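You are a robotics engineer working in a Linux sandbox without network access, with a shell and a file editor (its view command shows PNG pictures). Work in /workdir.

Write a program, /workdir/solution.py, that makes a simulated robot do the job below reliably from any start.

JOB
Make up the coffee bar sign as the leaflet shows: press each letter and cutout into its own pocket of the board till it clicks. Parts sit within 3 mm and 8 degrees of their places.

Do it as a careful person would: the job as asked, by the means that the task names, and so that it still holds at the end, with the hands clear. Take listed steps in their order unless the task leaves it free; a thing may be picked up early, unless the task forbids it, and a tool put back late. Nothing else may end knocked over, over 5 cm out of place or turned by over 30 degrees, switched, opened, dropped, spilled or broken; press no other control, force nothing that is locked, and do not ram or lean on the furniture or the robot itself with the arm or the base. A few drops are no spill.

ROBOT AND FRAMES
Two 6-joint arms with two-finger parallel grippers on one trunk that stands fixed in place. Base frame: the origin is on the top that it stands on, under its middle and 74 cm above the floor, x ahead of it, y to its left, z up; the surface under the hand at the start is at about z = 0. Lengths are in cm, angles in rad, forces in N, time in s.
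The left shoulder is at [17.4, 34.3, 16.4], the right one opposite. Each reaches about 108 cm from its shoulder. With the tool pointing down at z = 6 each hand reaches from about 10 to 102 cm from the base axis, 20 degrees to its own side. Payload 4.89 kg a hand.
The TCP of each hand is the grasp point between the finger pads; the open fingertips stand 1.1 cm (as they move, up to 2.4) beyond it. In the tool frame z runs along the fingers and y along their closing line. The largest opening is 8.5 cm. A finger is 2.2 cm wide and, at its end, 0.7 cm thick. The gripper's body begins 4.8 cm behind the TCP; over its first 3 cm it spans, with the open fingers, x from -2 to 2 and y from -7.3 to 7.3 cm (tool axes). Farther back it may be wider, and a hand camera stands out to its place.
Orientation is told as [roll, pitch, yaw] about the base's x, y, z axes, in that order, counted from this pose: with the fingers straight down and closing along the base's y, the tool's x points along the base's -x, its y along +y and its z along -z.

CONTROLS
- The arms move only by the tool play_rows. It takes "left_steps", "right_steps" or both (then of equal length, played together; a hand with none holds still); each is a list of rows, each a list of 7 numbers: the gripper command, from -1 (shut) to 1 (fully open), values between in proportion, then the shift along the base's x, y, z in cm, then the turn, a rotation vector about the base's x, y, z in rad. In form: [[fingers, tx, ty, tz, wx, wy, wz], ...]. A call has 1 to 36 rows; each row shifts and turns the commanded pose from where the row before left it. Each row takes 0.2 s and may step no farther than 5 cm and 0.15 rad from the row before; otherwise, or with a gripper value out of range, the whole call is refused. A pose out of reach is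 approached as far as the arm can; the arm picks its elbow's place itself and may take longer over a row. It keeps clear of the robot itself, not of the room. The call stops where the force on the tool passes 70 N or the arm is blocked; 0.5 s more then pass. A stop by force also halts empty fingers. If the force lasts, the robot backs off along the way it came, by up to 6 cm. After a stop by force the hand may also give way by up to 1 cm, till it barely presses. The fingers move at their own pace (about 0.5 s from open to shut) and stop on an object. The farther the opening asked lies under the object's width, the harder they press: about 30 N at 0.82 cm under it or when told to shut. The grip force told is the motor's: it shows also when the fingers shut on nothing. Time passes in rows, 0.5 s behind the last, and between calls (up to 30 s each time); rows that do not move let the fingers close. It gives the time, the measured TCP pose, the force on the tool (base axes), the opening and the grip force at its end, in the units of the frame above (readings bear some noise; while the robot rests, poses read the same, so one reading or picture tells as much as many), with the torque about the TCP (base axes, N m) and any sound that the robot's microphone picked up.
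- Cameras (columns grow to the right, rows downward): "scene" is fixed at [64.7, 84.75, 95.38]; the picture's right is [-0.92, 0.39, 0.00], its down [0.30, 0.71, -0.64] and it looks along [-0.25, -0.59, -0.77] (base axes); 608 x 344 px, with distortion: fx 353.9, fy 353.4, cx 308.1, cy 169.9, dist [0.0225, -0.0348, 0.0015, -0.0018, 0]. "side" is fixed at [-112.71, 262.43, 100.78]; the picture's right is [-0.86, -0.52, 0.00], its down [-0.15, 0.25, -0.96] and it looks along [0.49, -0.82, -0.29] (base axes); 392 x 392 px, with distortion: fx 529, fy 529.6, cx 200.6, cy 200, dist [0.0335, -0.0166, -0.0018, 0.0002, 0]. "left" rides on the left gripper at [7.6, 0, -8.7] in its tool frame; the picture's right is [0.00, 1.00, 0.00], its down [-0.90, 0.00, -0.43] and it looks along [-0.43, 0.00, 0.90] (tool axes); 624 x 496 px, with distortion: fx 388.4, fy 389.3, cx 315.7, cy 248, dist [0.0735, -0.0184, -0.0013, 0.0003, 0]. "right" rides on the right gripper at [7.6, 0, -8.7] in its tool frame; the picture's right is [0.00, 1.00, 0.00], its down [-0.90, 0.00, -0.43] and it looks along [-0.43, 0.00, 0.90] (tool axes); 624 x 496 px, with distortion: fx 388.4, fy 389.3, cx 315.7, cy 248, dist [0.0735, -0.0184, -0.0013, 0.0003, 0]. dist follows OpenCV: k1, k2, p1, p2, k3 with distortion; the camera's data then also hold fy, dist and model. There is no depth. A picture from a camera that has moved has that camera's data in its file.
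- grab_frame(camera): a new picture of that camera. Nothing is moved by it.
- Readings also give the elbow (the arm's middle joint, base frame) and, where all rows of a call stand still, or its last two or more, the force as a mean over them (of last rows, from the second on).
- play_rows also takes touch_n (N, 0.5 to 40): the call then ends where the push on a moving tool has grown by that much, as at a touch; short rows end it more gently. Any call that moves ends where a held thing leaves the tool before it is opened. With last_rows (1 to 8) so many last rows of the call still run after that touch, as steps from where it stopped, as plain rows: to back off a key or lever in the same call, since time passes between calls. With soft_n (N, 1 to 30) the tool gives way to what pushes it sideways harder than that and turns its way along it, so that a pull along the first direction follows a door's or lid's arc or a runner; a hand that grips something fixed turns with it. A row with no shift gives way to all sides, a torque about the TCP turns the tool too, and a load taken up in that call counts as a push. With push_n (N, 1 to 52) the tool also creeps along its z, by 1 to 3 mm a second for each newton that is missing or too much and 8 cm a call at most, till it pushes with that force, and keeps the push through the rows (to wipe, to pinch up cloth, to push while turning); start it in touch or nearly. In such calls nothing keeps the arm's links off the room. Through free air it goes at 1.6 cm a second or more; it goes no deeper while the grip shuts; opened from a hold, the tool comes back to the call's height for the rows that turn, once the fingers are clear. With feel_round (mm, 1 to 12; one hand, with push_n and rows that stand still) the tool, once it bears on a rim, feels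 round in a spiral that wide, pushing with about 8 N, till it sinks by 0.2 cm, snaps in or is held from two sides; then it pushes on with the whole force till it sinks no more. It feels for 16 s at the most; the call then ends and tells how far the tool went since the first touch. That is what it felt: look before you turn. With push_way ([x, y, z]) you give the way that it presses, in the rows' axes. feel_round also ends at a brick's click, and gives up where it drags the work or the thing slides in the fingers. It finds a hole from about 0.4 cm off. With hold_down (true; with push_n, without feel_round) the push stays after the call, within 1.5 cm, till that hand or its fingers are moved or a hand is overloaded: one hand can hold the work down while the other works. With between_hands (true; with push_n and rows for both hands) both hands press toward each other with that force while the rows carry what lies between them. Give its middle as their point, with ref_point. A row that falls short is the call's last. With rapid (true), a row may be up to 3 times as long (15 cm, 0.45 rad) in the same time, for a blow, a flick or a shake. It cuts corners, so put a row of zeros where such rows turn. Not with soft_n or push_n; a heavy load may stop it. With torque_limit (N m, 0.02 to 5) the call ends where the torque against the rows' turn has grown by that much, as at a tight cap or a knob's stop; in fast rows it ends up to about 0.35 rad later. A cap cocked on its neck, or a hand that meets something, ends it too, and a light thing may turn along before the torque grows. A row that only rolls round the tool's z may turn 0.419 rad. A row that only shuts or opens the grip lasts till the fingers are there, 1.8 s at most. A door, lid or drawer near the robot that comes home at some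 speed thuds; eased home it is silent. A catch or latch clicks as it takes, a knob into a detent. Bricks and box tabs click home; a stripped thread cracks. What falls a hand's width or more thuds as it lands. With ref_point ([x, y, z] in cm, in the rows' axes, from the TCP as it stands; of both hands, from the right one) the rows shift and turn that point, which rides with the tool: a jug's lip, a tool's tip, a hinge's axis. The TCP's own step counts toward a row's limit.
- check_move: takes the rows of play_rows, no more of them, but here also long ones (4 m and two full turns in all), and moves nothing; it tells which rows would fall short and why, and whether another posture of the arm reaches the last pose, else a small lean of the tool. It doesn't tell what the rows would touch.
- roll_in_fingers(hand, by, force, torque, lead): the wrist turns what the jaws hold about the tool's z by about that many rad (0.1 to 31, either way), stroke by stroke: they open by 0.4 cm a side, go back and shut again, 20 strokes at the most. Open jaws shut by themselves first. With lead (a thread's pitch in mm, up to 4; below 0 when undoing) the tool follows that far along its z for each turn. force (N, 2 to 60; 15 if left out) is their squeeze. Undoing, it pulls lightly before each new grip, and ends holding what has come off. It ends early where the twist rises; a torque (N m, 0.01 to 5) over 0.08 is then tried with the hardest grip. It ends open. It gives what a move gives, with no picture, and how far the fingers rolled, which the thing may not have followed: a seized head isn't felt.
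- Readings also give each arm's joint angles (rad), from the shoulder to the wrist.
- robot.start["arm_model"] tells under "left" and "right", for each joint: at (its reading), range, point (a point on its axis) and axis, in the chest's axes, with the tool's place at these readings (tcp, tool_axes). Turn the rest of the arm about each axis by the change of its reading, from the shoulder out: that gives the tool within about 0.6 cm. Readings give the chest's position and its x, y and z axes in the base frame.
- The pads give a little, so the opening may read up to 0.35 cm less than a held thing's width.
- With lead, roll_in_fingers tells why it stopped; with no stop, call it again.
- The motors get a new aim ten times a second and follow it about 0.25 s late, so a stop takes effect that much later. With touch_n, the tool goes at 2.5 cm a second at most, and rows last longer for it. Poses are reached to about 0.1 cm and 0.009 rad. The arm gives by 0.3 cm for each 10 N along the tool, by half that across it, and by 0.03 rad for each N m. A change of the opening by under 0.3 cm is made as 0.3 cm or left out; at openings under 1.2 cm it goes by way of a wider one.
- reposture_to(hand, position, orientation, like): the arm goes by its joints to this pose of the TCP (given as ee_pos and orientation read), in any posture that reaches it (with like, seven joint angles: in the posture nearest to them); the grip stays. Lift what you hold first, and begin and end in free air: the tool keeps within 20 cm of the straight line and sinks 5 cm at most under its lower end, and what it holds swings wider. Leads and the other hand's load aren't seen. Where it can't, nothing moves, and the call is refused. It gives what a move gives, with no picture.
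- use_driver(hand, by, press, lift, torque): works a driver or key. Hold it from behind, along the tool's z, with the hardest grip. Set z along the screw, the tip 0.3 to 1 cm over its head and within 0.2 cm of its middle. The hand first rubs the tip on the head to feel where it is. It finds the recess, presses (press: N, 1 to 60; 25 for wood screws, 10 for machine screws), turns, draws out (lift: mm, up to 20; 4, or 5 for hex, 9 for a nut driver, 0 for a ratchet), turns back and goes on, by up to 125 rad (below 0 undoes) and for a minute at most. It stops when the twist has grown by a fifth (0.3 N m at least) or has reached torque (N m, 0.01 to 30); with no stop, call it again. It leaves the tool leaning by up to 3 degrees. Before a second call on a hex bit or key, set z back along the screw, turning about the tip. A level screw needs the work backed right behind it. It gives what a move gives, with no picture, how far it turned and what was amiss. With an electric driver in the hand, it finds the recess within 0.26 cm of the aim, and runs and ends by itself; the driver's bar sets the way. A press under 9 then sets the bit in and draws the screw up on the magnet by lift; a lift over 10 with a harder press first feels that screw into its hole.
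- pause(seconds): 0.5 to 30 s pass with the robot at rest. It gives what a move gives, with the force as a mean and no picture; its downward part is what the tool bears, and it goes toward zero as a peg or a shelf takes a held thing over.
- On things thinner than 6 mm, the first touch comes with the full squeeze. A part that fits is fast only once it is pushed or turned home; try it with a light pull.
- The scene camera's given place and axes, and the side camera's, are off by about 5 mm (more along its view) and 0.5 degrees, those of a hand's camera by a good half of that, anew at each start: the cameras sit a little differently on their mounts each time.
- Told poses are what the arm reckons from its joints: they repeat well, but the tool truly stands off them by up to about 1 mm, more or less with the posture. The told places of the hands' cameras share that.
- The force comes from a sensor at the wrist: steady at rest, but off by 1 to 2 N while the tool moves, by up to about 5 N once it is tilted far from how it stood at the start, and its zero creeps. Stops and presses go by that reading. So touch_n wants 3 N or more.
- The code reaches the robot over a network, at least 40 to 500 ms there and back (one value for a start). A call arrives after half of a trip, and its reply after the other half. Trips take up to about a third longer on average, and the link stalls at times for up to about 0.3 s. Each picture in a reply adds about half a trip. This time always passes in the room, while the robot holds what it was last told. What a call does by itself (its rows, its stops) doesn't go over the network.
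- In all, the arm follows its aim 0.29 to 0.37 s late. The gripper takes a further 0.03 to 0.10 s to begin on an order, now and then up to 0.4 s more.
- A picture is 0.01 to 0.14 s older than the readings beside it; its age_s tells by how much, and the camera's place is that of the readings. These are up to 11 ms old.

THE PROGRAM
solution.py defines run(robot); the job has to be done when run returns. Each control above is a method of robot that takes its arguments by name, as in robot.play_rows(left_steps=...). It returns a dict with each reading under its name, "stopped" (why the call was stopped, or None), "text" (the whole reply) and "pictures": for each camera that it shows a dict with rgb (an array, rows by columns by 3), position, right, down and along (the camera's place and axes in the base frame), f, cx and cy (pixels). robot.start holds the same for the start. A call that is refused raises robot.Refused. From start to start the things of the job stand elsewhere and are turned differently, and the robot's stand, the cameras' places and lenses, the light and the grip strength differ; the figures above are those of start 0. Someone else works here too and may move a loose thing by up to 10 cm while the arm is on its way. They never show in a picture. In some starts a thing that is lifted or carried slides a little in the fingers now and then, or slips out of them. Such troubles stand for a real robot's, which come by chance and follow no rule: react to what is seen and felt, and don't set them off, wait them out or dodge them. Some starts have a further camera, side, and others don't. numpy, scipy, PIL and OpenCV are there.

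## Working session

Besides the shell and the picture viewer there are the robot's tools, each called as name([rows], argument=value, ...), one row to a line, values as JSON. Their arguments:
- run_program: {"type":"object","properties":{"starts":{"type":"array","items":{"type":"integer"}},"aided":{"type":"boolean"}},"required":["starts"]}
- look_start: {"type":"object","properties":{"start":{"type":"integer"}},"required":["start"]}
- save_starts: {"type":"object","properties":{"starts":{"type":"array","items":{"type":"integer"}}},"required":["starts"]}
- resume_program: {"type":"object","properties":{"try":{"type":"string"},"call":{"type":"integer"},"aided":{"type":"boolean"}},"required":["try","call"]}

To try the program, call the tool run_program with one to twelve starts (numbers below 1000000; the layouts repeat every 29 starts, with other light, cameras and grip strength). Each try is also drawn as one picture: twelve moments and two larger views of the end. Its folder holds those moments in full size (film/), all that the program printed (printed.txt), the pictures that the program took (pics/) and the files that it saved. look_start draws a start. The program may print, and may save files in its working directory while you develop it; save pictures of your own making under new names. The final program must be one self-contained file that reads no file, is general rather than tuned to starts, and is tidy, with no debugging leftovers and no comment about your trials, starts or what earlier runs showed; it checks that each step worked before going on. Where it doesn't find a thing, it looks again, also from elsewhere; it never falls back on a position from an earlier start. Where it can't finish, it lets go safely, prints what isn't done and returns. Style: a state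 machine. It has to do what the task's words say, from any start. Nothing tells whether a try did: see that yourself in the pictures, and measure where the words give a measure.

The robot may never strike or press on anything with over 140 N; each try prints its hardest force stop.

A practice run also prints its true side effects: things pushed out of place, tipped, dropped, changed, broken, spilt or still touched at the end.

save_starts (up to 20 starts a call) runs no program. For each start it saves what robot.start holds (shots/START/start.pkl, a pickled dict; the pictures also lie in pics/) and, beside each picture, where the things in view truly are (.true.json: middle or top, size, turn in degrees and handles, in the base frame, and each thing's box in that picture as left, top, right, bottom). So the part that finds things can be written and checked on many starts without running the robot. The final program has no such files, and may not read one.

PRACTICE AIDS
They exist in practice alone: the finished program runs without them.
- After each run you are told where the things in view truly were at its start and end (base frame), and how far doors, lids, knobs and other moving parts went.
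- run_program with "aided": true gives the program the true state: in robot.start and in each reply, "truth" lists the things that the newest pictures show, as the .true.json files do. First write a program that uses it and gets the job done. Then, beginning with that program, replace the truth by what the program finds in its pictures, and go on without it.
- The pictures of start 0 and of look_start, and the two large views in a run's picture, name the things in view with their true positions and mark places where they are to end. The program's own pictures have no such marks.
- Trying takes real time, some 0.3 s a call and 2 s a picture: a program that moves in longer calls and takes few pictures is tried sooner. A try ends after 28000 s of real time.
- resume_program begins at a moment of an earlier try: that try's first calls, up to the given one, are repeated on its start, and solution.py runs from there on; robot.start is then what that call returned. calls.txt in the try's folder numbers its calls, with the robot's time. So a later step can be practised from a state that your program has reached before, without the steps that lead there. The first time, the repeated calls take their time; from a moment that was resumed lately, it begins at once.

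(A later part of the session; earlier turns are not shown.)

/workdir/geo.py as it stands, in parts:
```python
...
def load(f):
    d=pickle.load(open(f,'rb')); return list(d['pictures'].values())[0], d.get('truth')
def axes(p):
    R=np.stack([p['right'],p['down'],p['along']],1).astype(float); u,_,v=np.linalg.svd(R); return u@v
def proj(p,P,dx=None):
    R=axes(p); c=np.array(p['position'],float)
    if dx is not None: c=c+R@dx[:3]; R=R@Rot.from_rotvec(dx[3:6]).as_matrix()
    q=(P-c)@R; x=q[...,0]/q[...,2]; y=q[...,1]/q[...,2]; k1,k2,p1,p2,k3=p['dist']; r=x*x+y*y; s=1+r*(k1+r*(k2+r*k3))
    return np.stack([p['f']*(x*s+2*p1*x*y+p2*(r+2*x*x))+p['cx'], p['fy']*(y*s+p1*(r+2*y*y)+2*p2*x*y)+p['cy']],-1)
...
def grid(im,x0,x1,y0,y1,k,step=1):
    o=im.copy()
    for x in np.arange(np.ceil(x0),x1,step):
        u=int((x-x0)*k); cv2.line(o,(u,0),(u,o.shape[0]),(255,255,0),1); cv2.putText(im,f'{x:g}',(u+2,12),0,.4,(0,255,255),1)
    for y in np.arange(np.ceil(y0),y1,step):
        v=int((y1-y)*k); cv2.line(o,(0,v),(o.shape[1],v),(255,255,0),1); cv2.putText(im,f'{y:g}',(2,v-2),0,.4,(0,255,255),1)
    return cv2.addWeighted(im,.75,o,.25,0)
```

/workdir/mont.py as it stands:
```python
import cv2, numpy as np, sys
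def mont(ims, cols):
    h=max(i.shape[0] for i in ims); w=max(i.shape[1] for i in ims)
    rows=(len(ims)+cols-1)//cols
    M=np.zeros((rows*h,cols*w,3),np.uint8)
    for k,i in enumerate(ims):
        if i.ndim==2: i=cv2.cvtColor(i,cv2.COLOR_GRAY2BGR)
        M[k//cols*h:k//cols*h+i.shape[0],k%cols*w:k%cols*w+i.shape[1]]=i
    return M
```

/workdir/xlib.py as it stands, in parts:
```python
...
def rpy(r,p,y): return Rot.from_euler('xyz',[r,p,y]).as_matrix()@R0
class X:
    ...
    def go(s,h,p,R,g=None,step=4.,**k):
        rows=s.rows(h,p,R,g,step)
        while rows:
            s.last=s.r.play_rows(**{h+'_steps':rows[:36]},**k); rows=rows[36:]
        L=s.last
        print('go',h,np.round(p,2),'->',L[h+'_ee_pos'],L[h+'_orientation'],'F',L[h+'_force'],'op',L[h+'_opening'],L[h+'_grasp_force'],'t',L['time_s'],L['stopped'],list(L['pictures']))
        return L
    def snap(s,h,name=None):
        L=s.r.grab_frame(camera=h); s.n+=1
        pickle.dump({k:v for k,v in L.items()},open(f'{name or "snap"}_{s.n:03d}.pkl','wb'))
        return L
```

```bash
cd /workdir; cut -c1-900 runs/005_start3/printed.txt | head -75
```

```text
go left [45 50 34] -> [44.98, 49.91, 34.02] [-0.004, 0.0, 0.0] F [0.9, -0.7, 0.3] op 8.51 0.0 t 2.8 None []
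go right [ 48 -42  10] -> [47.98, -42.0, 10.03] [0.0, 0.0, 0.0] F [0.0, 0.6, 0.1] op 8.51 0.0 t 4.8 None []
go right [ 48.  -42.    3.2] -> [47.99, -41.94, 3.15] [0.0, 0.001, 0.0] F [-0.4, 0.1, 0.3] op 8.51 0.0 t 6.0 None []
touch 8.5 11.7 [48.04, -41.97, 1.09] [0.0, 0.0, 0.0] F [0.0, 0.5, 0.7] T [-0.07, 0.0, 0.0] op 8.51 0.3 stopped in row 24 (right hand): the force on the tool changed by as much as was asked; the commanded pose now lies on the row's line, as far along as the tool got ["stopped in row 24 (right hand): the force on the tool changed by as much as was asked; the commanded pose now lies on the row's line, as far along as the tool got"] ['stopped in row 24 (right hand)']
go right [ 48 -42   5] -> [47.98, -41.94, 4.93] [0.0, -0.002, 0.0] F [0.4, 0.0, -0.5] op 8.51 0.0 t 12.7 None []
go right [ 48.  -42.    3.2] -> [47.97, -42.07, 3.26] [0.0, 0.0, 0.0] F [-0.1, 0.2, 0.2] op 6.0 0.0 t 14.4 None []
touch 6 18.5 [47.98, -42.1, 1.9] [0.0, 0.0, 0.0] F [0.5, 0.6, 0.8] T [-0.08, 0.06, 0.01] op 6.05 0.2 stopped in row 16 (right hand): the force on the tool changed by as much as was asked; the commanded pose now lies on the row's line, as far along as the tool got ["stopped in row 16 (right hand): the force on the tool changed by as much as was asked; the commanded pose now lies on the row's line, as far along as the tool got"] ['stopped in row 16 (right hand)']
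go right [ 48 -42   5] -> [47.96, -41.91, 5.02] [0.0, -0.002, 0.0] F [-0.1, 0.3, -0.7] op 6.0 0.1 t 19.5 None []
go right [ 48.  -42.    3.2] -> [48.03, -42.02, 3.19] [0.0, 0.001, 0.0] F [0.4, 0.6, 0.1] op 4.81 0.2 t 21.2 None []
touch 4.8 24.6 [48.07, -42.02, 2.16] [0.0, 0.001, 0.0] F [0.2, 0.4, 0.8] T [-0.04, -0.01, 0.01] op 4.81 0.0 stopped in row 13 (right hand): the force on the tool changed by as much as was asked; the commanded pose now lies on the row's line, as far along as the tool got ["stopped in row 13 (right hand): the force on the tool changed by as much as was asked; the commanded pose now lies on the row's line, as far along as the tool got"] ['stopped in row 13 (right hand)']
go right [ 48 -42   5] -> [48.0, -42.02, 4.97] [0.0, 0.001, 0.0] F [0.1, 0.4, -0.5] op 4.81 0.0 t 25.6 None []
go right [ 48.  -42.    3.2] -> [47.92, -42.01, 3.23] [0.0, 0.001, 0.0] F [0.2, 0.2, 0.1] op 2.99 0.0 t 27.3 None []
touch 3 30.4 [47.93, -42.03, 2.37] [0.0, 0.001, 0.0] F [0.5, 0.6, 0.7] T [-0.09, 0.04, 0.01] op 2.99 0.0 stopped in row 11 (right hand): the force on the tool changed by as much as was asked; the commanded pose now lies on the row's line, as far along as the tool got ["stopped in row 11 (right hand): the force on the tool changed by as much as was asked; the commanded pose now lies on the row's line, as far along as the tool got"] ['stopped in row 11 (right hand)']
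go right [ 48 -42   5] -> [48.06, -41.95, 5.02] [0.0, 0.001, 0.0] F [-0.4, 0.4, -0.6] op 3.04 0.1 t 31.4 None []
go right [ 48.  -42.    3.2] -> [47.97, -42.03, 3.17] [0.0, 0.001, 0.0] F [-0.2, 0.3, 0.4] op 1.61 0.1 t 33.1 None []
touch 1.6 36.0 [48.01, -42.04, 2.42] [0.0, 0.001, 0.0] F [0.0, -0.1, 0.6] T [0.02, -0.03, 0.01] op 1.63 0.0 stopped in row 10 (right hand): the force on the tool changed by as much as was asked; the commanded pose now lies on the row's line, as far along as the tool got ["stopped in row 10 (right hand): the force on the tool changed by as much as was asked; the commanded pose now lies on the row's line, as far along as the tool got"] ['stopped in row 10 (right hand)']
go right [ 48 -42   5] -> [47.99, -42.04, 5.04] [0.0, -0.002, 0.0] F [-0.1, 0.1, -0.5] op 1.63 0.0 t 37.0 None []
go right [ 48.  -42.    3.2] -> [47.96, -41.9, 3.16] [0.0, -0.002, 0.0] F [0.5, 0.6, -0.1] op 0.0 20.2 t 38.7 None []
touch 0 41.6 [47.97, -41.92, 2.42] [0.0, 0.0, 0.0] F [0.1, 0.3, 0.4] T [-0.04, -0.02, 0.0] op 0.0 21.0 stopped in row 10 (right hand): the force on the tool changed by as much as was asked; the commanded pose now lies on the row's line, as far along as the tool got ["stopped in row 10 (right hand): the force on the tool changed by as much as was asked; the commanded pose now lies on the row's line, as far along as the tool got"] ['stopped in row 10 (right hand)']
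go right [ 48 -42   5] -> [48.05, -42.04, 4.97] [0.0, -0.002, 0.0] F [0.0, 0.0, -1.1] op 0.0 19.6 t 42.6 None []
go right [ 45.5 -25.8   6. ] -> [45.5, -25.83, 5.97] [0.002, 0.002, -1.185] F [-0.2, -0.3, -0.2] op 6.44 0.1 t 45.4 None []
still 46.4 [45.5, -25.84, 5.97] [0.003, 0.002, -1.183] F [-0.3, -0.3, -0.2] T [0.07, -0.06, -0.01] op 6.44 0.1 None [] []
still 47.5 [45.5, -25.84, 5.96] [0.003, 0.002, -1.183] F [-0.6, -0.3, -0.1] T [0.06, -0.09, -0.01] op 6.44 0.1 None [] []
still 48.5 [45.5, -25.84, 5.97] [0.003, 0.002, -1.183] F [-0.2, -0.4, -0.2] T [0.08, -0.04, 0.0] op 6.44 0.0 None [] []
d 0.02 49.5 [45.5, -25.84, 5.96] [0.003, 0.002, -1.183] F [-0.3, -0.2, -0.1] T [0.04, -0.06, -0.01] op 6.44 0.0 None [] []
d 0.02 50.5 [45.5, -25.84, 5.97] [0.003, 0.002, -1.183] F [-0.2, -0.4, -0.2] T [0.07, -0.06, 0.0] op 6.44 0.1 None [] []
d 0.02 51.5 [45.61, -25.85, 5.96] [0.003, 0.002, -1.183] F [-0.2, -0.1, -0.2] T [0.02, -0.04, 0.0] op 6.44 0.2 None [] []
d 0.05 52.5 [45.6, -25.85, 5.96] [0.003, 0.002, -1.175] F [-0.1, 0.0, -0.4] T [0.01, -0.03, 0.0] op 6.44 0.0 None [] []
d 0.05 53.5 [45.68, -25.85, 5.96] [0.003, 0.002, -1.175] F [-0.4, 0.2, -0.4] T [-0.02, -0.07, 0.0] op 6.44 0.1 None [] []
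d -0.05 54.5 [45.61, -25.85, 5.96] [0.003, 0.002, -1.175] F [-0.2, 0.1, -0.3] T [-0.01, -0.04, -0.01] op 6.44 0.1 None [] []
d -0.05 55.6 [45.61, -25.85, 5.96] [0.003, 0.002, -1.183] F [-0.4, 0.0, -0.3] T [0.0, -0.07, -0.01] op 6.44 0.0 None [] []
d -0.1 56.6 [45.48, -25.83, 5.97] [0.003, 0.002, -1.192] F [0.0, 0.1, -0.6] T [0.0, -0.01, -0.01] op 6.44 0.0 None [] []
d 0.1 57.6 [45.62, -25.83, 5.93] [0.004, 0.002, -1.183] F [-0.3, 0.1, -0.3] T [-0.01, -0.07, 0.0] op 6.44 0.0 None [] []
d -0.06 58.6 [45.48, -25.84, 5.95] [0.004, 0.002, -1.183] F [-0.1, -0.1, 0.1] T [0.02, -0.03, 0.0] op 6.44 0.0 None [] []
go right [ 45.5 -25.8   6. ] -> [45.54, -25.86, 6.03] [-0.005, -0.002, -1.19] F [-0.3, 0.2, -0.4] op 6.44 0.1 t 59.6 None []
go right [ 45.5 -25.8   6. ] -> [45.56, -25.73, 6.0] [-0.005, 0.0, -1.19] F [-0.2, 0.0, -0.5] op 6.44 0.0 t 60.6 None []
go right [ 45.5 -25.8   6. ] -> [45.41, -25.81, 6.02] [0.007, 0.003, -1.181] F [0.3, 0.0, -0.2] op 6.44 0.0 t 61.6 None []
go right [ 45.5 -25.8   3.1] -> [45.48, -25.83, 3.05] [-0.005, 0.0, -1.19] F [0.0, 0.4, 0.5] op 5.91 0.0 t 62.7 None []
close 64.3 [45.47, -25.83, 3.04] [-0.003, 0.0, -1.19] F [0.0, 0.6, 0.4] T [-0.08, -0.01, 0.0] op 0.0 20.5 None [] []
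go right [ 45.5 -25.8   7. ] -> [45.52, -25.74, 7.05] [0.004, -0.003, -1.19] F [0.0, -0.1, -0.3] op 0.0 20.4 t 65.5 None []
go right [35.6 11.5  7. ] -> [35.61, 11.44, 7.04] [-0.002, 0.004, -1.571] F [0.0, 0.0, 0.1] op 0.0 20.6 t 68.5 None []
go right [35.6 11.5  5.3] -> [35.6, 11.49, 5.31] [-0.002, -0.004, -1.571] F [0.0, 0.3, 0.6] op 0.0 20.7 t 69.8 None []
go right [35.6 11.5  5.3] -> [35.61, 11.48, 5.32] [-0.002, -0.004, -1.571] F [0.2, 0.4, 0.8] op 0.0 20.8 t 70.8 None []
down 74.6 [35.64, 11.52, 3.92] [-0.002, -0.004, -1.571] F [0.3, 0.3, 0.3] T [-0.04, 0.03, 0.02] op 0.0 20.8 None [] []
press 75.8 [35.65, 11.5, 3.73] [-0.004, -0.004, -1.571] F [0.0, 0.0, 0.1] T [0.01, 0.0, 0.02] op 0.0 20.4 None [] []
[{'name': 'sign board', 'centre': [36.0, 0.0, 0.9], 'size': [31.0, 23.0, 1.8], 'yaw': -90.0, 'tilt': 0, 'foot_top_z': [0.0, 1.8]}, {'name': 'yellow b letter', 'centre': [45.3, -32.8, 1.0], 'size': [3.6, 4.8, 1.9], 'yaw': -68.0, 'tilt': 0, 'foot_top_z': [0.0, 1.9]}]
press 76.9 [35.65, 11.5, 3.7] [-0.002, -0.002, -1.571] F [-0.2, -0.7, 2.8] T [0.03, 0.03, 0.01] op 0.0 17.4 None [] []
[{'name': 'sign board', 'centre': [36.0, 0.0, 0.9], 'size': [31.0, 23.0, 1.8], 'yaw': -90.0, 'tilt': 0, 'foot_top_z': [0.0, 1.8]}, {'name': 'yellow b letter', 'centre': [45.3, -32.8, 1.0], 'size': [3.6, 4.8, 1.9], 'yaw': -68.0, 'tilt': 0, 'foot_top_z': [0.0, 1.9]}]
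press 77.9 [35.65, 11.5, 3.7] [-0.002, -0.002, -1.571] F [-0.8, -1.3, 5.2] T [0.02, 0.02, 0.02] op 0.0 17.2 None [] []
[{'name': 'sign board', 'centre': [36.0, 0.0, 0.9], 'size': [31.0, 23.0, 1.8], 'yaw': -90.0, 'tilt': 0, 'foot_top_z': [0.0, 1.8]}, {'name': 'yellow b letter', 'centre': [45.3, -32.8, 1.0], 'size': [3.6, 4.8, 1.9], 'yaw': -68.0, 'tilt': 0, 'foot_top_z': [0.0, 1.9]}]
press 78.9 [35.65, 11.5, 3.69] [-0.002, -0.002, -1.571] F [-1.9, -2.6, 9.9] T [0.01, 0.04, 0.01] op 0.0 17.5 None [] []
[{'name': 'sign board', 'centre': [36.0, 0.0, 0.9], 'size': [31.0, 23.0, 1.8], 'yaw': -90.0, 'tilt': 0, 'foot_top_z': [0.0, 1.8]}, {'name': 'yellow b letter', 'centre': [45.3, -32.8, 1.0], 'size': [3.6, 4.8, 1.9], 'yaw': -68.0, 'tilt': 0, 'foot_top_z': [0.0, 1.9]}]
press 79.9 [35.65, 11.5, 3.69] [-0.002, -0.002, -1.571] F [-2.4, -3.3, 12.6] T [0.01, 0.05, -0.01] op 0.0 17.0 None [] []
[{'name': 'sign board', 'centre': [36.0, 0.0, 0.9], 'size': [31.0, 23.0, 1.8], 'yaw': -90.0, 'tilt': 0, 'foot_top_z': [0.0, 1.8]}, {'name': 'yellow b letter', 'centre': [45.3, -32.8, 1.0], 'size': [3.6, 4.8, 1.9], 'yaw': -68.0, 'tilt': 0, 'foot_top_z': [0.0, 1.9]}]
press 81.0 [35.65, 11.5, 3.69] [-0.002, -0.002, -1.571] F [-3.5, -4.5, 17.3] T [-0.03, 0.06, 0.0] op 0.0 17.5 None [] []
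[{'name': 'sign board', 'centre': [36.0, 0.0, 0.9], 'size': [31.0, 23.0, 1.8], 'yaw': -90.0, 'tilt': 0, 'foot_top_z': [0.0, 1.8]}, {'name': 'yellow b letter', 'centre': [45.3, -32.8, 1.0], 'size': [3.6, 4.8, 1.9], 'yaw': -68.0, 'tilt': 0, 'foot_top_z': [0.0, 1.9]}]
press 82.0 [35.66, 11.5, 3.69] [-0.002, -0.002, -1.571] F [-3.9, -5.0, 19.7] T [-0.04, 0.08, 0.03] op 0.0 17.5 None [] []
[{'name': 'sign board', 'centre': [36.0, 0.0, 0.9], 'size': [31.0, 23.0, 1.8], 'yaw': -90.0, 'tilt': 0, 'foot_top_z': [0.0, 1.8]}, {'name': 'yellow b letter', 'centre': [45.3, -32.8, 1.0], 'size': [3.6, 4.8, 1.9], 'yaw': -68.0, 'tilt': 0, 'foot_top_z': [0.0, 1.9]}]
press 83.0 [35.66, 11.5, 3.69] [-0.002, -0.002, -1.571] F [-4.7, -6.4, 24.5] T [-0.04, 0.13, 0.04] op 0.0 17.2 None [] []
[{'name': 'sign board', 'centre': [36.0, 0.0, 0.9], 'size': [31.0, 23.0, 1.8], 'yaw': -90.0, 'tilt': 0, 'foot_top_z': [0.0, 1.8]}, {'name': 'yellow b letter', 'centre': [45.3, -32.8, 1.0], 'size': [3.6, 4.8, 1.9], 'yaw': -68.0, 'tilt': 0, 'foot_top_z': [0.0, 1.9]}]
open 85.5 [35.66, 11.51, 3.74] [-0.002, -0.002, -1.571] F [0.0, -0.1, -0.2] T [0.0, 0.0, 0.01] op 5.96 0.0 None [] []
go right [35.6 11.5  9. ] -> [35.61, 11.51, 7.94] [0.007, 0.005, -1.569] F [0.3, -0.2, -0.6] op 5.96 0.1 t 86.7 None []
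go right [30  0 25] -> [30.03, -0.07, 24.98] [-0.004, -0.002, 0.0] F [-0.2, 0.6, -0.4] op 5.96 0.1 t 90.3 None []
{'stopped': None, 'text': 'every row is in reach', 'every row is in reach': '', 'truth': [{'name': 'sign board', 'centre': [36.1, -0.1, 0.9], 'size': [31.0, 23.0, 1.8], 'yaw': -90.0, 'tilt': 0, 'foot_top_z': [0.0, 1.8]}, {'name': 'cream c letter', 'centre': [10.4, 28.9, 1.0], 'size': [3.6, 4.8, 1.9], 'yaw': -94.0, 'tilt': 0, 'foot_top_z': [0.0, 1.9]}, {'name': 'cream o letter', 'centre': [36.1, -26.3, 1.0], 'size': [3.6, 4.8, 1.9], 'yaw': 112.0, 'tilt': 0, 'foot_top_z': [0.0, 1.9]}, {'name': 'cream f letter', 'centre': [23.1, -30.5, 1.0], 'size': [3.6, 4.8, 1.9], 'yaw': -159.0, 'tilt': 0, 'foot_top_z': [0.0, 1.9]}, {'name': 'cream f letter', 'centre': [45.4, 40.4, 1.0], 'size': [3.6, 4.8, 1.9], 'yaw': 59.0, 'tilt': 0, 'foot_top_z': [0.0, 1.9]}, {'name': 'cream e letter', 'centre': [21.6, 43.8, 1.0], 'size': [3.6, 4.8, 1.9], 'yaw': 20.0, 'tilt': 0, 'foot_top_z': [0.0, 1.9]}, {'name': 'cre
go right [ 28 -10  20] -> [28.02, -10.02, 20.0] [0.007, 0.895, 0.005] F [-0.5, 2.1, 0.8] op 5.96 0.1 t 92.6 None []
{'stopped': None, 'text': 'every row is in reach', 'every row is in reach': '', 'truth': [{'name': 'sign board', 'centre': [36.1, -0.1, 0.9], 'size': [31.0, 23.0, 1.8], 'yaw': -90.0, 'tilt': 0, 'foot_top_z': [0.0, 1.8]}, {'name': 'cream c letter', 'centre': [10.4, 28.9, 1.0], 'size': [3.6, 4.8, 1.9], 'yaw': -94.0, 'tilt': 0, 'foot_top_z': [0.0, 1.9]}, {'name': 'cream o letter', 'centre': [36.1, -26.3, 1.0], 'size': [3.6, 4.8, 1.9], 'yaw': 112.0, 'tilt': 0, 'foot_top_z': [0.0, 1.9]}, {'name': 'cream f letter', 'centre': [23.1, -30.5, 1.0], 'size': [3.6, 4.8, 1.9], 'yaw': -159.0, 'tilt': 0, 'foot_top_z': [0.0, 1.9]}, {'name': 'cream f letter', 'centre': [45.4, 40.4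, 1.0], 'size': [3.6, 4.8, 1.9], 'yaw': 59.0, 'tilt': 0, 'foot_top_z': [0.0, 1.9]}, {'name': 'cream e letter', 'centre': [21.6, 43.8, 1.0], 'size': [3.6, 4.8, 1.9], 'yaw': 20.0, 'tilt': 0, 'foot_top_z': [0.0, 1.9]}, {'name': 'cre
go right [ 28 -10  20] -> [27.97, -10.0, 20.01] [-0.005, 1.305, -0.004] F [-1.7, 3.3, 0.8] op 5.96 0.0 t 94.8 None []
{'stopped': None, 'text': 'every row is in reach', 'every row is in reach': '', 'truth': [{'name': 'sign board', 'centre': [36.1, -0.1, 0.9], 'size': [31.0, 23.0, 1.8], 'yaw': -90.0, 'tilt': 0, 'foot_top_z': [0.0, 1.8]}, {'name': 'cream c letter', 'centre': [10.4, 28.9, 1.0], 'size': [3.6, 4.8, 1.9], 'yaw': -94.0, 'tilt': 0, 'foot_top_z': [0.0, 1.9]}, {'name': 'cream o letter', 'centre': [36.1, -26.3, 1.0], 'size': [3.6, 4.8, 1.9], 'yaw': 112.0, 'tilt': 0, 'foot_top_z': [0.0, 1.9]}, {'name': 'cream f letter', 'centre': [23.1, -30.5, 1.0], 'size': [3.6, 4.8, 1.9], 'yaw': -159.0, 'tilt': 0, 'foot_top_z': [0.0, 1.9]}, {'name': 'cream f letter', 'centre': [45.4, 40.4, 1.0], 'size': [3.6, 4.8, 1.9], 'yaw': 59.0, 'tilt': 0, 'foot_top_z': [0.0, 1.9]}, {'name': 'cream e letter', 'centre': [21.6, 43.8, 1.0], 'size': [3.6, 4.8, 1.9], 'yaw': 20.0, 'tilt': 0, 'foot_top_z': [0.0, 1.9]}, {'name': 'cre
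go right [ 28 -10  20] -> [28.02, -9.98, 19.97] [0.004, 1.301, -0.595] F [-1.7, 3.6, 1.3] op 5.96 0.0 t 97.0 None []
go right [ 35 -10  25] -> [34.95, -9.98, 25.1] [-0.002, 0.004, -0.004] F [0.5, 0.4, -0.3] op 5.96 0.1 t 100.2 None []
{'stopped': None, 'text': "right hand would fall short: row 2, 3 (row 2: the arm would meet the robot's body; short by 4.6 cm and 0.0 rad; no clear posture reaches the last pose from here; it does with the tool turned by [-0.367, -0.367, 0.0] rad about the base axes)", 'right hand would fall short': "row 2, 3 (row 2: the arm would meet the robot's body; short by 4.6 cm and 0.0 rad; no clear posture reaches the last pose from here; it does with the tool turned by [-0.367, -0.367, 0.0] rad about the base axes)", 'truth': [{'name': 'sign board', 'centre': [36.1, -0.1, 0.9], 'size': [31.0, 23.0, 1.8], 'yaw': -90.0, 'tilt': 0, 'foot_top_z': [0.0, 1.8]}, {'name': 'cream c letter', 'centre': [10.4, 28.9, 1.0], 'size': [3.6, 4.8, 1.9], 'yaw': -94.0, 'tilt': 0, 'foot_top_z': [0.0, 1.9]}, {'name': 'cream o letter', 'centre': [36.1, -26.3, 1.0], 'size': [3.6, 4.8, 1.9], 'yaw': 112.0, 'tilt': 0, 'fo
{'stopped': None, 'text': 'right hand would fall short: row 1 (row 1: joint 3 at its end (1 is at the shoulder); short by 17.9 cm and 0.0 rad; no clear posture reaches the last pose from here)', 'right hand would fall short': 'row 1 (row 1: joint 3 at its end (1 is at the shoulder); short by 17.9 cm and 0.0 rad; no clear posture reaches the last pose from here)', 'truth': [{'name': 'sign board', 'centre': [36.1, -0.1, 0.9], 'size': [31.0, 23.0, 1.8], 'yaw': -90.0, 'tilt': 0, 'foot_top_z': [0.0, 1.8]}, {'name': 'cream c letter', 'centre': [10.4, 28.9, 1.0], 'size': [3.6, 4.8, 1.9], 'yaw': -94.0, 'tilt': 0, 'foot_top_z': [0.0, 1.9]}, {'name': 'cream o letter',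 'centre': [36.1, -26.3, 1.0], 'size': [3.6, 4.8, 1.9], 'yaw': 112.0, 'tilt': 0, 'foot_top_z': [0.0, 1.9]}, {'name': 'cream f letter', 'centre': [23.1, -30.5, 1.0], 'size': [3.6, 4.8, 1.9], 'yaw': -159.0, 'tilt': 0, 'foot_top_z': [0.0
{'stopped': None, 'text': 'right hand would fall short: row 2 (row 2: joint 6 at its end (1 is at the shoulder); short by 0.1 cm and 1.431 rad; another posture of the arm reaches the last pose)', 'right hand would fall short': 'row 2 (row 2: joint 6 at its end (1 is at the shoulder); short by 0.1 cm and 1.431 rad; another posture of the arm reaches the last pose)', 'truth': [{'name': 'sign board', 'centre': [36.1, -0.1, 0.9], 'size': [31.0, 23.0, 1.8], 'yaw': -90.0, 'tilt': 0, 'foot_top_z': [0.0, 1.8]}, {'name': 'cream c letter', 'centre': [10.4, 28.9, 1.0], 'size': [3.6, 4.8, 1.9], 'yaw': -94.0, 'tilt': 0, 'foot_top_z': [0.0, 1.9]}, {'name': 'cream o letter', 'centre': [36.1, -26.3, 1.0], 'size': [3.6, 4.8, 1.9], 'yaw': 112.0, 'tilt': 0, 'foot_top_z': [0.0, 1.9]}, {'name': 'cream f letter', 'centre': [23.1, -30.5, 1.0], 'size': [3.6, 4.8, 1.9], 'yaw': -159.0, 'tilt': 0, 'foot_top_z': [0
go left [38 22 25] -> [37.89, 22.01, 25.0] [0.004, 0.0, 0.002] F [0.4, -0.7, 0.1] op 8.51 0.1 t 103.0 None []
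go right [ 40 -12  25] -> [39.94, -11.97, 24.99] [-0.016, -0.903, 1.582] F [-1.7, 2.7, 1.6] op 5.96 0.0 t 106.6 None []
```

```bash
cd /workdir; python3 -c "
from mont import *
import glob,pickle
fs=sorted(glob.glob('runs/005_start3/*.pkl'),key=lambda f:f[-7:])
ims=[]
for f in fs:
    if not any(k in f for k in ('pole','grip','fing_002','fing_004','fing_006')): continue
    d=pickle.load(open(f,'rb')); p=list(d['pictures'].values())[0]
    i=cv2.rotate(p['rgb'][...,::-1].copy(),cv2.ROTATE_180); i=np.clip(i*1.3,0,255).astype(np.uint8); cv2.putText(i,f.split('/')[-1],(5,25),0,0.8,(0,255,255),2); ims.append(i)
cv2.imwrite('v/a.png',mont(ims,3))
"
```

```text
(no output)
```

View /workdir/v/a.png

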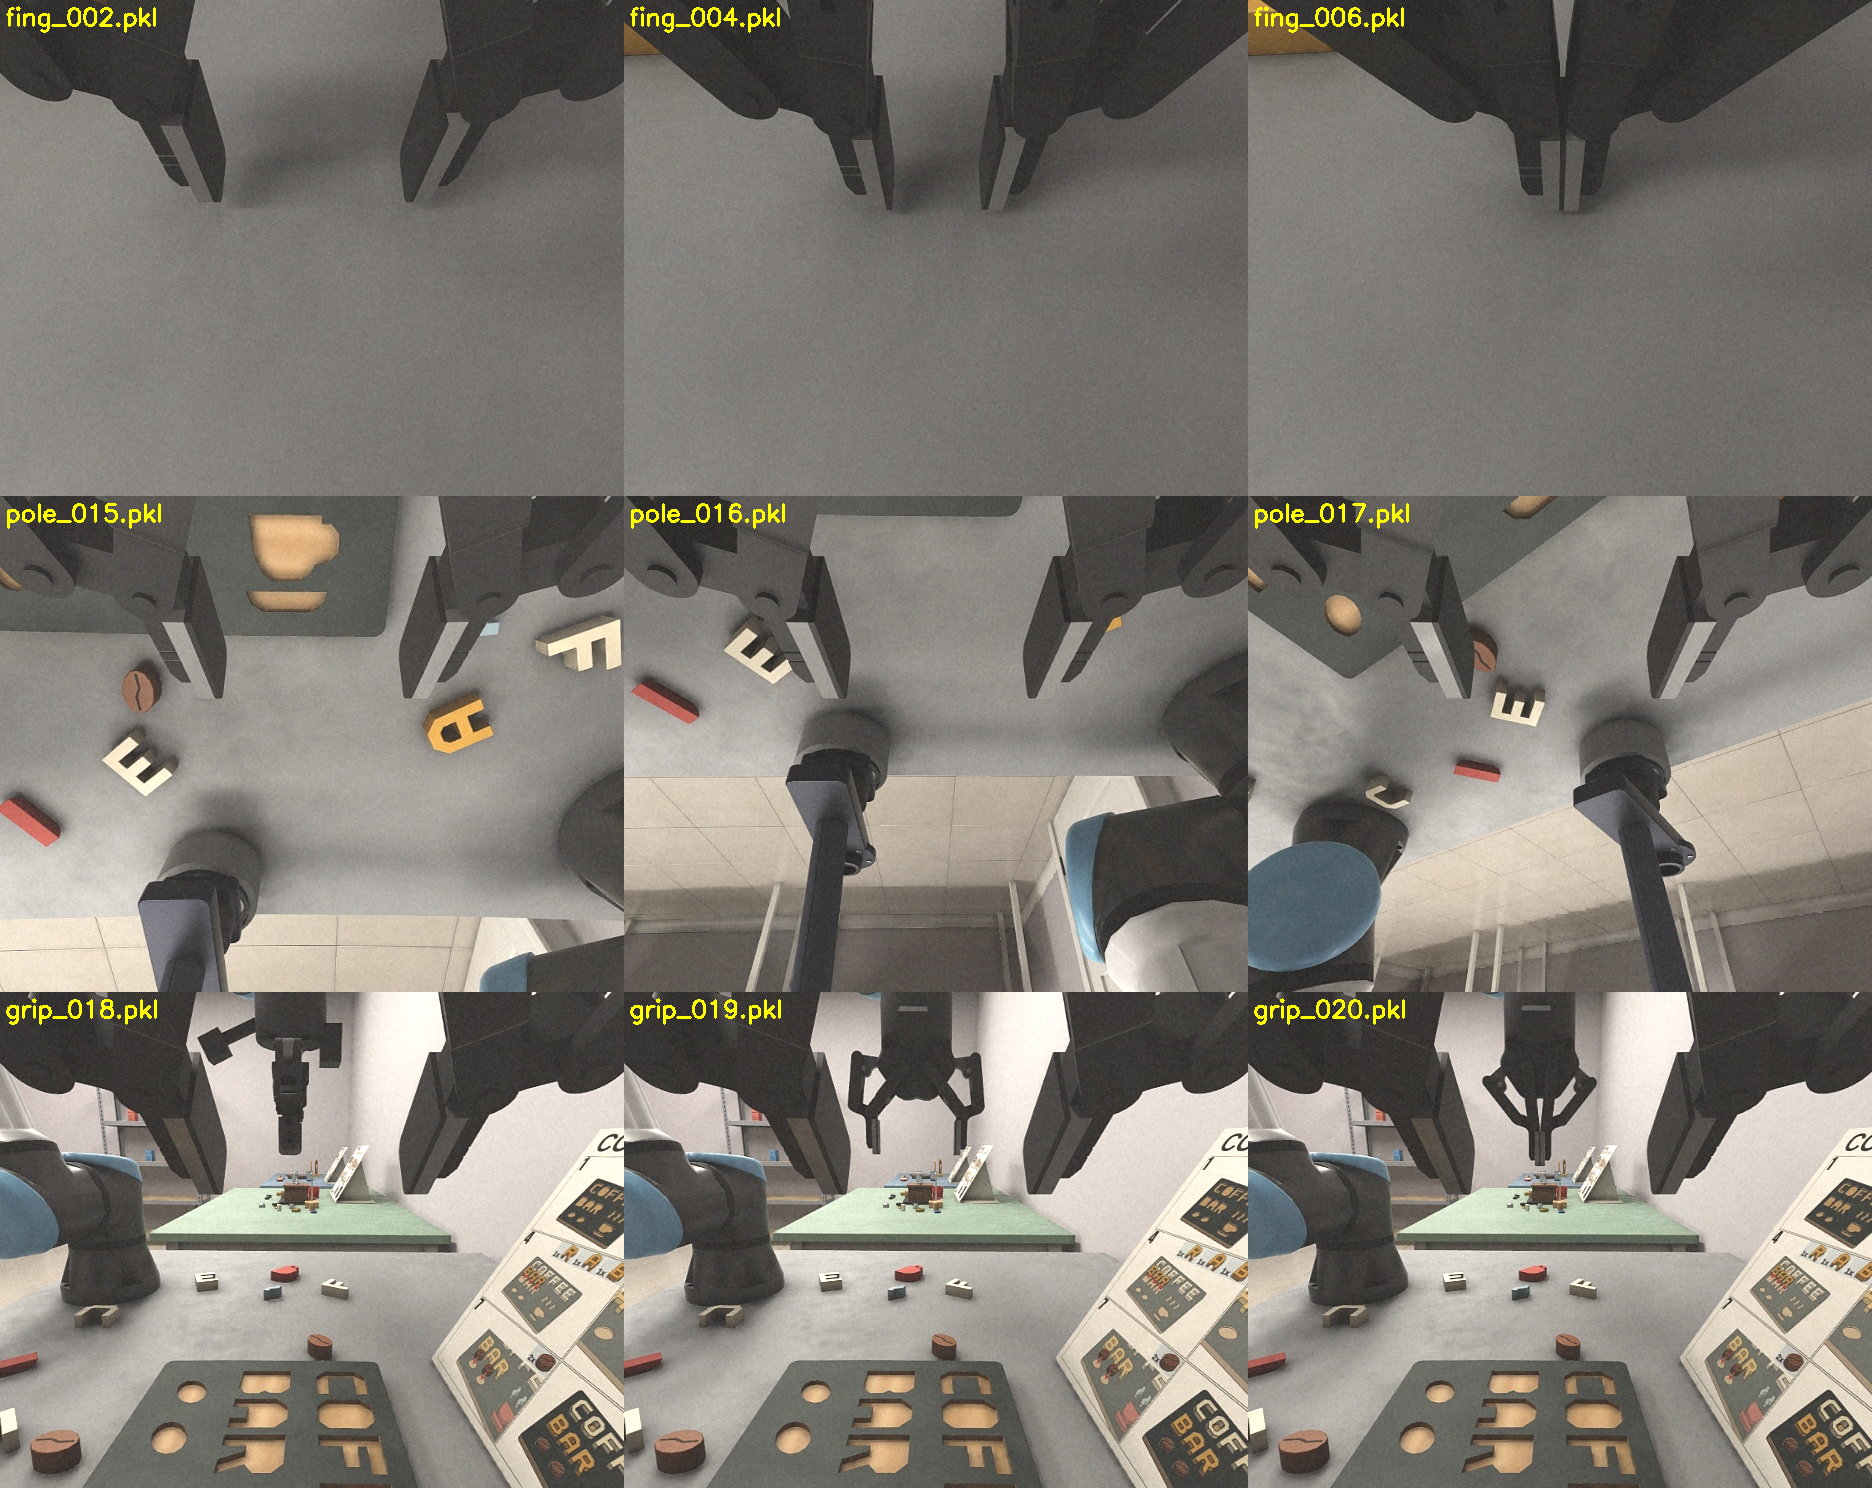

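```bash
cd /workdir; cat > t1.py <<'E'
from geo import *
from mont import mont
_,dx,_,_=pickle.load(open('ba.pkl','rb'))
def plane(p,o,a,b,x0,x1,y0,y1,k,dx=None,step=1):
    gx,gy=np.meshgrid(x0+(np.arange(int((x1-x0)*k))+.5)/k,y1-(np.arange(int((y1-y0)*k))+.5)/k)
    uv=proj(p,np.array(o)+gx[...,None]*np.array(a)+gy[...,None]*np.array(b),dx).astype(np.float32)
    im=cv2.remap(p['rgb'][...,::-1].copy(),uv[...,0],uv[...,1],cv2.INTER_CUBIC); im=(255*(im/255.)**.6).astype(np.uint8)
    return grid(im,x0,x1,y0,y1,k,step)
o=[]
for f in ('grip_018','grip_019','grip_020'):
    p,_=load(f'runs/005_start3/{f}.pkl'); o.append(plane(p,[38,22,25],[1,0,0],[0,0,1],-12,12,-4,18,26,dx))
p=pickle.load(open('shots/18/start.pkl','rb'))['pictures']['scene']; o.append(plane(p,[0,0,0],[1,0,0],[0,0,1],-40,20,0,55,10.4,None,5))
p=pickle.load(open('shots/2/start.pkl','rb'))['pictures']['scene']; o.append(plane(p,[0,0,0],[1,0,0],[0,0,1],-70,50,0,110,5.2,None,10))
p,_=load('runs/003_start3/snap_002.pkl'); a=np.radians(30); o.append(plane(p,[55.3,0,0],[0,-1,0],[np.sin(a),0,np.cos(a)],-26,26,-4,42,12,dx,2))
cv2.imwrite('v/a.png',mont(o,3))
def ray(p,u,v):
    K=np.array([[p['f'],0,p['cx']],[0,p['fy'],p['cy']],[0,0,1]]); x=cv2.undistortPoints(np.array([[[u,v]]],float),K,p['dist'])[0,0]
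    R=axes(p); c=p['position']+R@dx[:3]; R=R@Rot.from_rotvec(dx[3:]).as_matrix(); d=R@[x[0],x[1],1]; return c,d/np.linalg.norm(d)
def tri(obs):
    A=np.zeros((3,3)); b=np.zeros(3)
    for i,u,v in obs:
        c,d=ray(load(f'runs/003_start3/snap_{i:03d}.pkl')[0],623-u,495-v); M=np.eye(3)-np.outer(d,d); A+=M; b+=M@c
    return np.linalg.solve(A,b)
print(tri([(8,171,837-496),(9,125,190),(16,1405-1248,1218-992)]), tri([(4,1793-1248,833-496),(9,545,184),(16,1755-1248,1214-992)]))
print(tri([(7,436,381),(8,436,660-496),(5,855-624,382)]), tri([(7,437,53),(5,857-624,52)]))
E
python3 t1.py
cat xlib.py > solution.py; cat >> solution.py <<'E'
def brief(L,h,tag=''):
    extra=[l[:110] for l in L['text'].split('\n') if not l.startswith(('left_','right_','chest','time_s','left joints','right joints'))]
    print(tag,L['time_s'],L[h+'_ee_pos'],L[h+'_orientation'],'F',L[h+'_force'],'T',L[h+'_ft_torque'],'op',L[h+'_opening'],L[h+'_grasp_force'],extra,[(k,L[k]) for k in L if k not in ('stopped','text','truth','pictures') and not k.startswith(('left','right','chest','time','stopped'))])
def run(robot):
    x=X(robot); h='right'
    def P(rows,tag='',**k):
        x.last=robot.play_rows(right_steps=rows,**k); brief(x.last,h,tag); return x.last
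    def tr(n): return [t for t in x.last['truth'] if n in t['name']][0]
    def show(n): print('   ',[(t['centre'],t['yaw'],t['tilt'],t['foot_top_z']) for t in (tr(n),tr('board'))])
    x.go('left',[45,50,34],rpy(0,0,0))
    for n,(bx,by),off,mode in ((' b ',(-11.5,-.4),0,0),(' r ',(-2.3,-.4),.25,1),(' o ',(-6.9,7.2),.12,2)):
        for i in range(3):
            t=tr(n); c=t['centre']; yaw=(t['yaw']+135)%180-135; flip=np.radians(yaw-t['yaw']); R=rpy(0,0,np.radians(yaw))
            x.go(h,[c[0],c[1],7],R,.4); x.snap(h,'look')
            if tr(n)['centre']==c: break
        x.go(h,[c[0],c[1],3.1],R); 
        P([[-1,0,0,0,0,0,0]],'close'); x.g[h]=-1; x.snap(h,'held')
        x.go(h,[c[0],c[1],7],R); x.snap(h,'held'); show(n)
        R=rpy(0,0,-np.pi/2+(flip if n!=' o ' else 0)); b=tr('board')['centre']; p=[b[0]+by+off,b[1]-bx]
        x.go(h,[*p,7],R); x.snap(h,'hover')
        x.go(h,[*p,5.3],R); x.snap(h,'hover'); show(n)
        P([[-1,0,0,-.1,0,0,0]]*14,'down',touch_n=4); show(n)
        if mode==0:
            for i in range(9):
                L=P([[-1,0,0,-.15,0,0,0]],'press'); show(n)
                if abs(L['right_force'][2])>35: break
        elif mode==1:
            P([[-1,0,0,0,0,0,0]],'feel',push_n=25,feel_round=4); show(n)
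        else:
            P([[-1,0,0,0,0,0,0]]*10,'push',push_n=25,soft_n=2); show(n)
        x.snap(h,'in')
        P([[.4,0,0,0,0,0,0]],'open'); x.g[h]=.4; show(n)
        x.go(h,[*p,9],R); x.snap(h,'done'); show(n)
E
```

```text
[30.09611609  0.7341546  23.43061803] [30.94582791 -5.50938714 22.87455891]
[59.55452573  4.15410085  8.5557952 ] [68.23703672  4.16405089 23.87793403]
```

View /workdir/v/a.png

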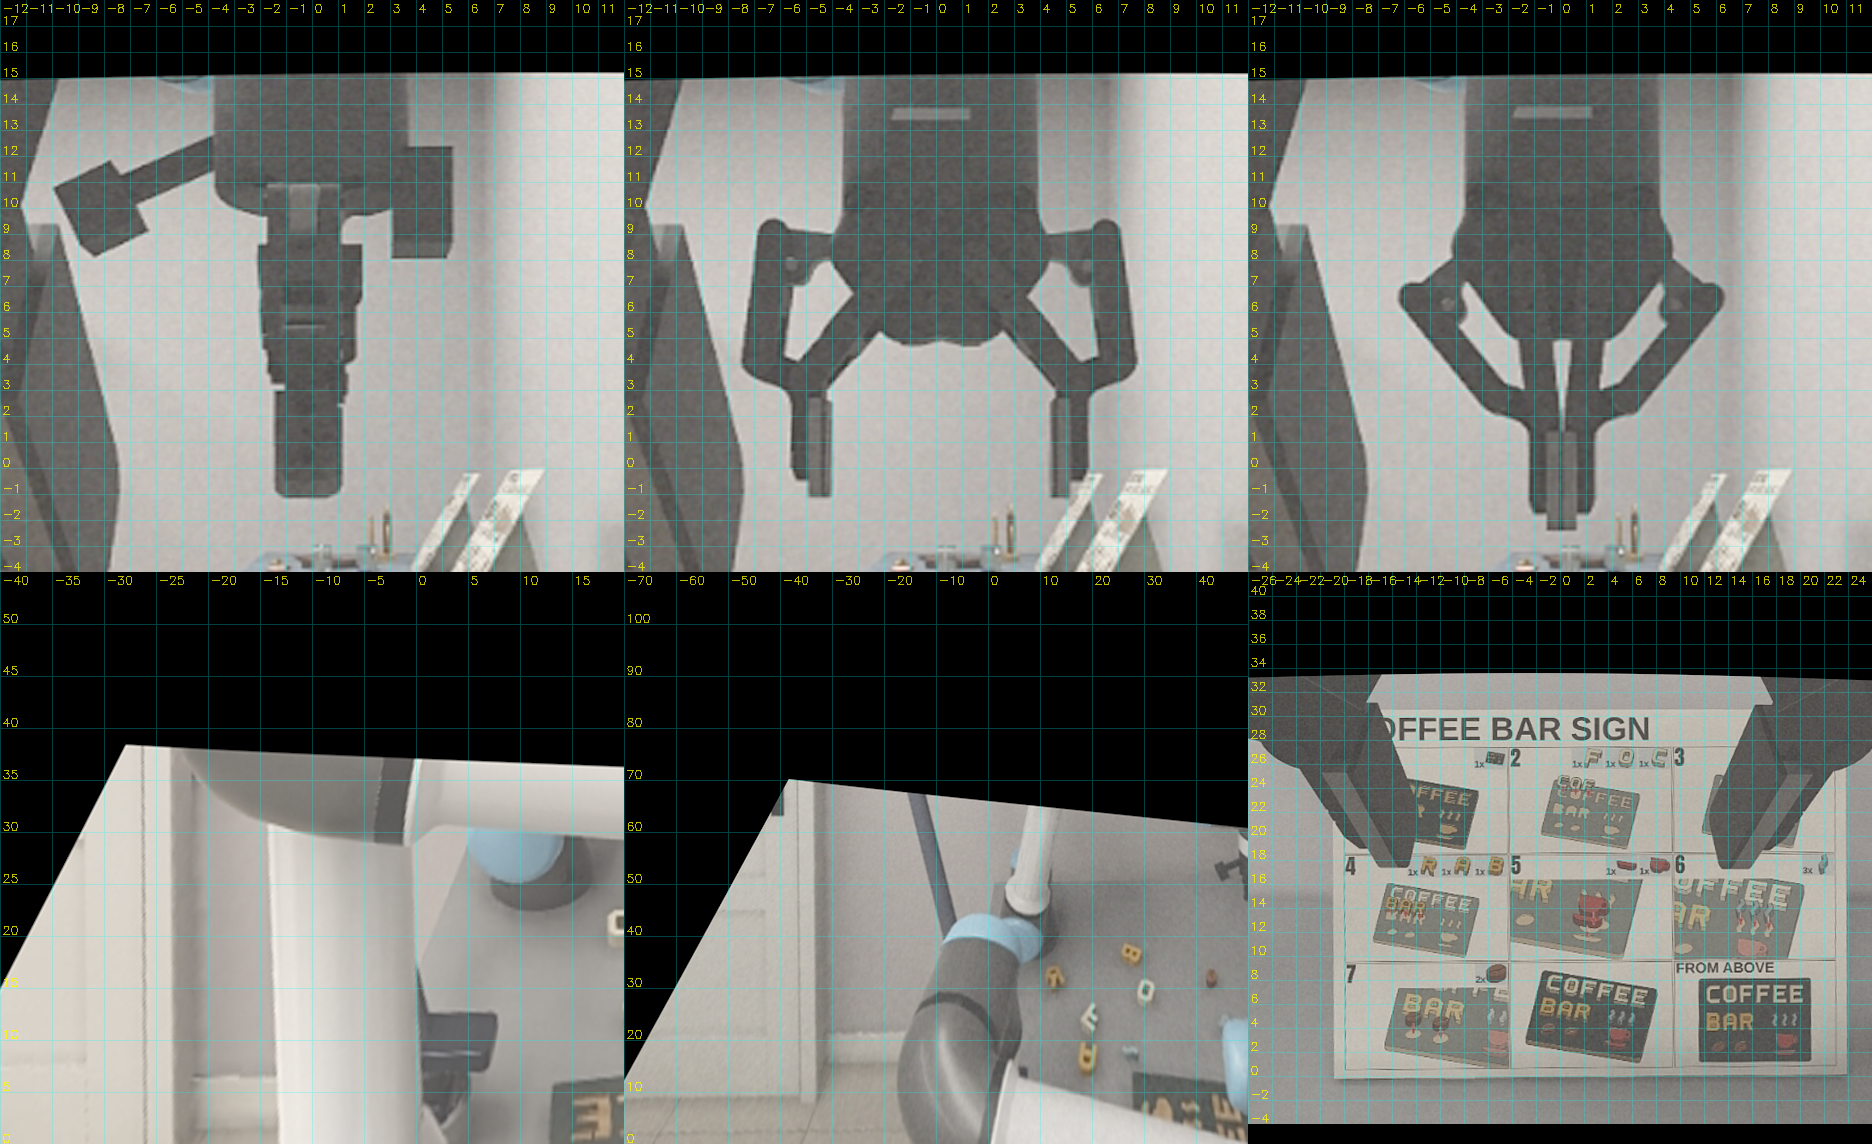

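run_program(starts=[3], aided=true)

```text
start 3: the program ran to its end; ended at 76 s after 64 calls; force stops 0; side effects: none; picture: runs/006_start3/film.png
truly, at the start (base frame, cm): sign board middle [36.0, 0.0, 0.9], turned -90.0 degrees; cream c letter middle [10.4, 28.9, 1.0], turned -94.0 degrees; cream o letter middle [36.1, -26.3, 1.0], turned 112.0 degrees; cream f letter middle [23.1, -30.5, 1.0], turned -159.0 degrees; cream f letter middle [45.4, 40.4, 1.0], turned 59.0 degrees; cream e letter middle [21.6, 43.8, 1.0], turned 20.0 degrees; cream e letter middle [13.3, 4.9, 1.0], turned -51.0 degrees; yellow b letter middle [45.5, -25.8, 1.0], turned -68.0 degrees; yellow a letter middle [17.0, -22.4, 1.0], turned 28.0 degrees; yellow r letter middle [57.0, -30.5, 1.0], turned 7.0 degrees; cup cutout middle [36.2, 48.5, 1.0], turned 51.0 degrees; saucer cutout middle [6.9, 16.4, 0.6], turned 35.0 degrees; steam cutout middle [25.6, -22.3, 1.0], turned 157.0 degrees; steam cutout middle [31.2, -38.5, 1.0], turned 139.0 degrees; steam cutout middle [34.2, 38.2, 1.0], turned -47.0 degrees; bean cutout middle [41.5, 19.9, 1.0], turned 101.0 degrees
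truly, at the end (base frame, cm): sign board middle [36.1, -0.1, 0.9], turned -90.0 degrees; cream c letter middle [10.4, 28.9, 1.0], turned -94.0 degrees; cream o letter middle [43.3, 6.8, 2.3], turned 90.0 degrees; cream f letter middle [23.1, -30.5, 1.0], turned -159.0 degrees; cream f letter middle [45.4, 40.4, 1.0], turned 59.0 degrees; cream e letter middle [21.6, 43.8, 1.0], turned 20.0 degrees; cream e letter middle [13.3, 4.9, 1.0], turned -51.0 degrees; yellow b letter middle [35.7, 11.4, 2.3], turned -90.0 degrees; yellow a letter middle [17.0, -22.4, 1.0], turned 28.0 degrees; yellow r letter middle [35.7, 2.2, 2.3], turned -90.0 degrees; cup cutout middle [36.2, 48.5, 1.0], turned 51.0 degrees; saucer cutout middle [6.9, 16.4, 0.6], turned 35.0 degrees; steam cutout middle [25.6, -22.3, 1.0], turned 157.0 degrees; steam cutout middle [31.2, -38.5, 1.0], turned 139.0 degrees; steam cutout middle [34.2, 38.2, 1.0], turned -47.0 degrees; bean cutout middle [41.5, 19.9, 1.0], turned 101.0 degrees
two sides; the commanded pose is now t'] [('the right tool went since the first touch', [-0.34, 0.12, -0.54]), ('heard', 'snap')]
    [([35.7, 2.2, 2.3], -90.0, 0, [1.3, 3.2]), ([36.1, -0.1, 0.9], -90.0, 0, [0.0, 1.8])]
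open 55.1 [35.68, 2.3, 4.36] [-0.002, -0.002, -1.571] F [-0.2, 0.6, 0.4] T [-0.07, -0.04, -0.01] op 5.91 0.1 [] []
    [([35.7, 2.2, 2.3], -90.0, 0, [1.3, 3.2]), ([36.1, -0.1, 0.9], -90.0, 0, [0.0, 1.8])]
go right [35.95  2.2   9.  ] -> [35.96, 2.16, 8.99] [-0.002, 0.0, -1.571] F [-0.1, 0.1, -0.8] op 5.91 0.2 t 56.3 None []
    [([35.7, 2.2, 2.3], -90.0, 0, [1.3, 3.2]), ([36.1, -0.1, 0.9], -90.0, 0, [0.0, 1.8])]
go right [ 36.1 -26.3   7. ] -> [36.12, -26.24, 6.96] [0.003, 0.005, -1.185] F [-0.3, 0.4, 0.0] op 5.91 0.1 t 58.9 None []
go right [ 36.1 -26.3   3.1] -> [36.13, -26.38, 3.21] [-0.004, -0.007, -1.185] F [0.2, 0.1, 0.1] op 5.91 0.2 t 60.2 None []
close 62.1 [36.12, -26.38, 3.14] [-0.004, -0.007, -1.185] F [0.3, 0.2, -0.1] T [-0.02, 0.05, 0.0] op 4.81 27.0 [] []
go right [ 36.1 -26.3   7. ] -> [36.1, -26.21, 6.97] [0.002, 0.002, -1.185] F [-0.2, -0.3, -0.4] op 4.81 26.9 t 63.3 None []
    [([36.0, -26.1, 4.8], 112.0, 1, [3.8, 5.8]), ([36.1, -0.1, 0.9], -90.0, 0, [0.0, 1.8])]
go right [43.42  6.8   7.  ] -> [43.36, 6.75, 7.01] [0.0, -0.002, -1.573] F [0.2, -0.1, -0.1] op 4.81 26.6 t 66.1 None []
go right [43.42  6.8   5.3 ] -> [43.46, 6.82, 5.32] [0.0, -0.002, -1.573] F [0.1, -0.3, 0.1] op 4.81 27.0 t 67.5 None []
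    [([43.4, 6.9, 3.1], 90.0, 0, [2.2, 4.1]), ([36.1, -0.1, 0.9], -90.0, 0, [0.0, 1.8])]
down 69.6 [43.4, 6.8, 4.87] [-0.002, -0.002, -1.573] F [-0.3, -0.3, 0.7] T [-0.03, 0.0, 0.0] op 4.81 26.6 ['stopped in row 7 (right hand): the force on the tool changed by as much as was asked; the commanded pose now l'] []
    [([43.4, 6.9, 2.7], 90.0, 0, [1.7, 3.7]), ([36.1, -0.1, 0.9], -90.0, 0, [0.0, 1.8])]
push 72.4 [43.32, 6.73, 3.94] [0.0, 0.0, -1.573] F [-3.1, -2.6, 26.0] T [-0.2, 0.18, 0.01] op 4.81 26.7 ['heard: snap'] [('heard', 'snap')]
    [([43.3, 6.8, 2.3], 90.0, 1, [1.3, 3.3]), ([36.1, -0.1, 0.9], -90.0, 0, [0.0, 1.8])]
open 74.3 [43.32, 6.73, 3.93] [0.0, -0.002, -1.573] F [-0.3, 0.4, 0.3] T [-0.04, -0.04, 0.0] op 5.91 0.1 [] []
    [([43.3, 6.8, 2.3], 90.0, 0, [1.3, 3.2]), ([36.1, -0.1, 0.9], -90.0, 0, [0.0, 1.8])]
go right [43.42  6.8   9.  ] -> [43.24, 6.69, 7.96] [0.0, -0.002, -1.573] F [0.0, 0.2, -0.2] op 5.91 0.0 t 75.5 None []
    [([43.3, 6.8, 2.3], 90.0, 0, [1.3, 3.2]), ([36.1, -0.1, 0.9], -90.0, 0, [0.0, 1.8])]
```

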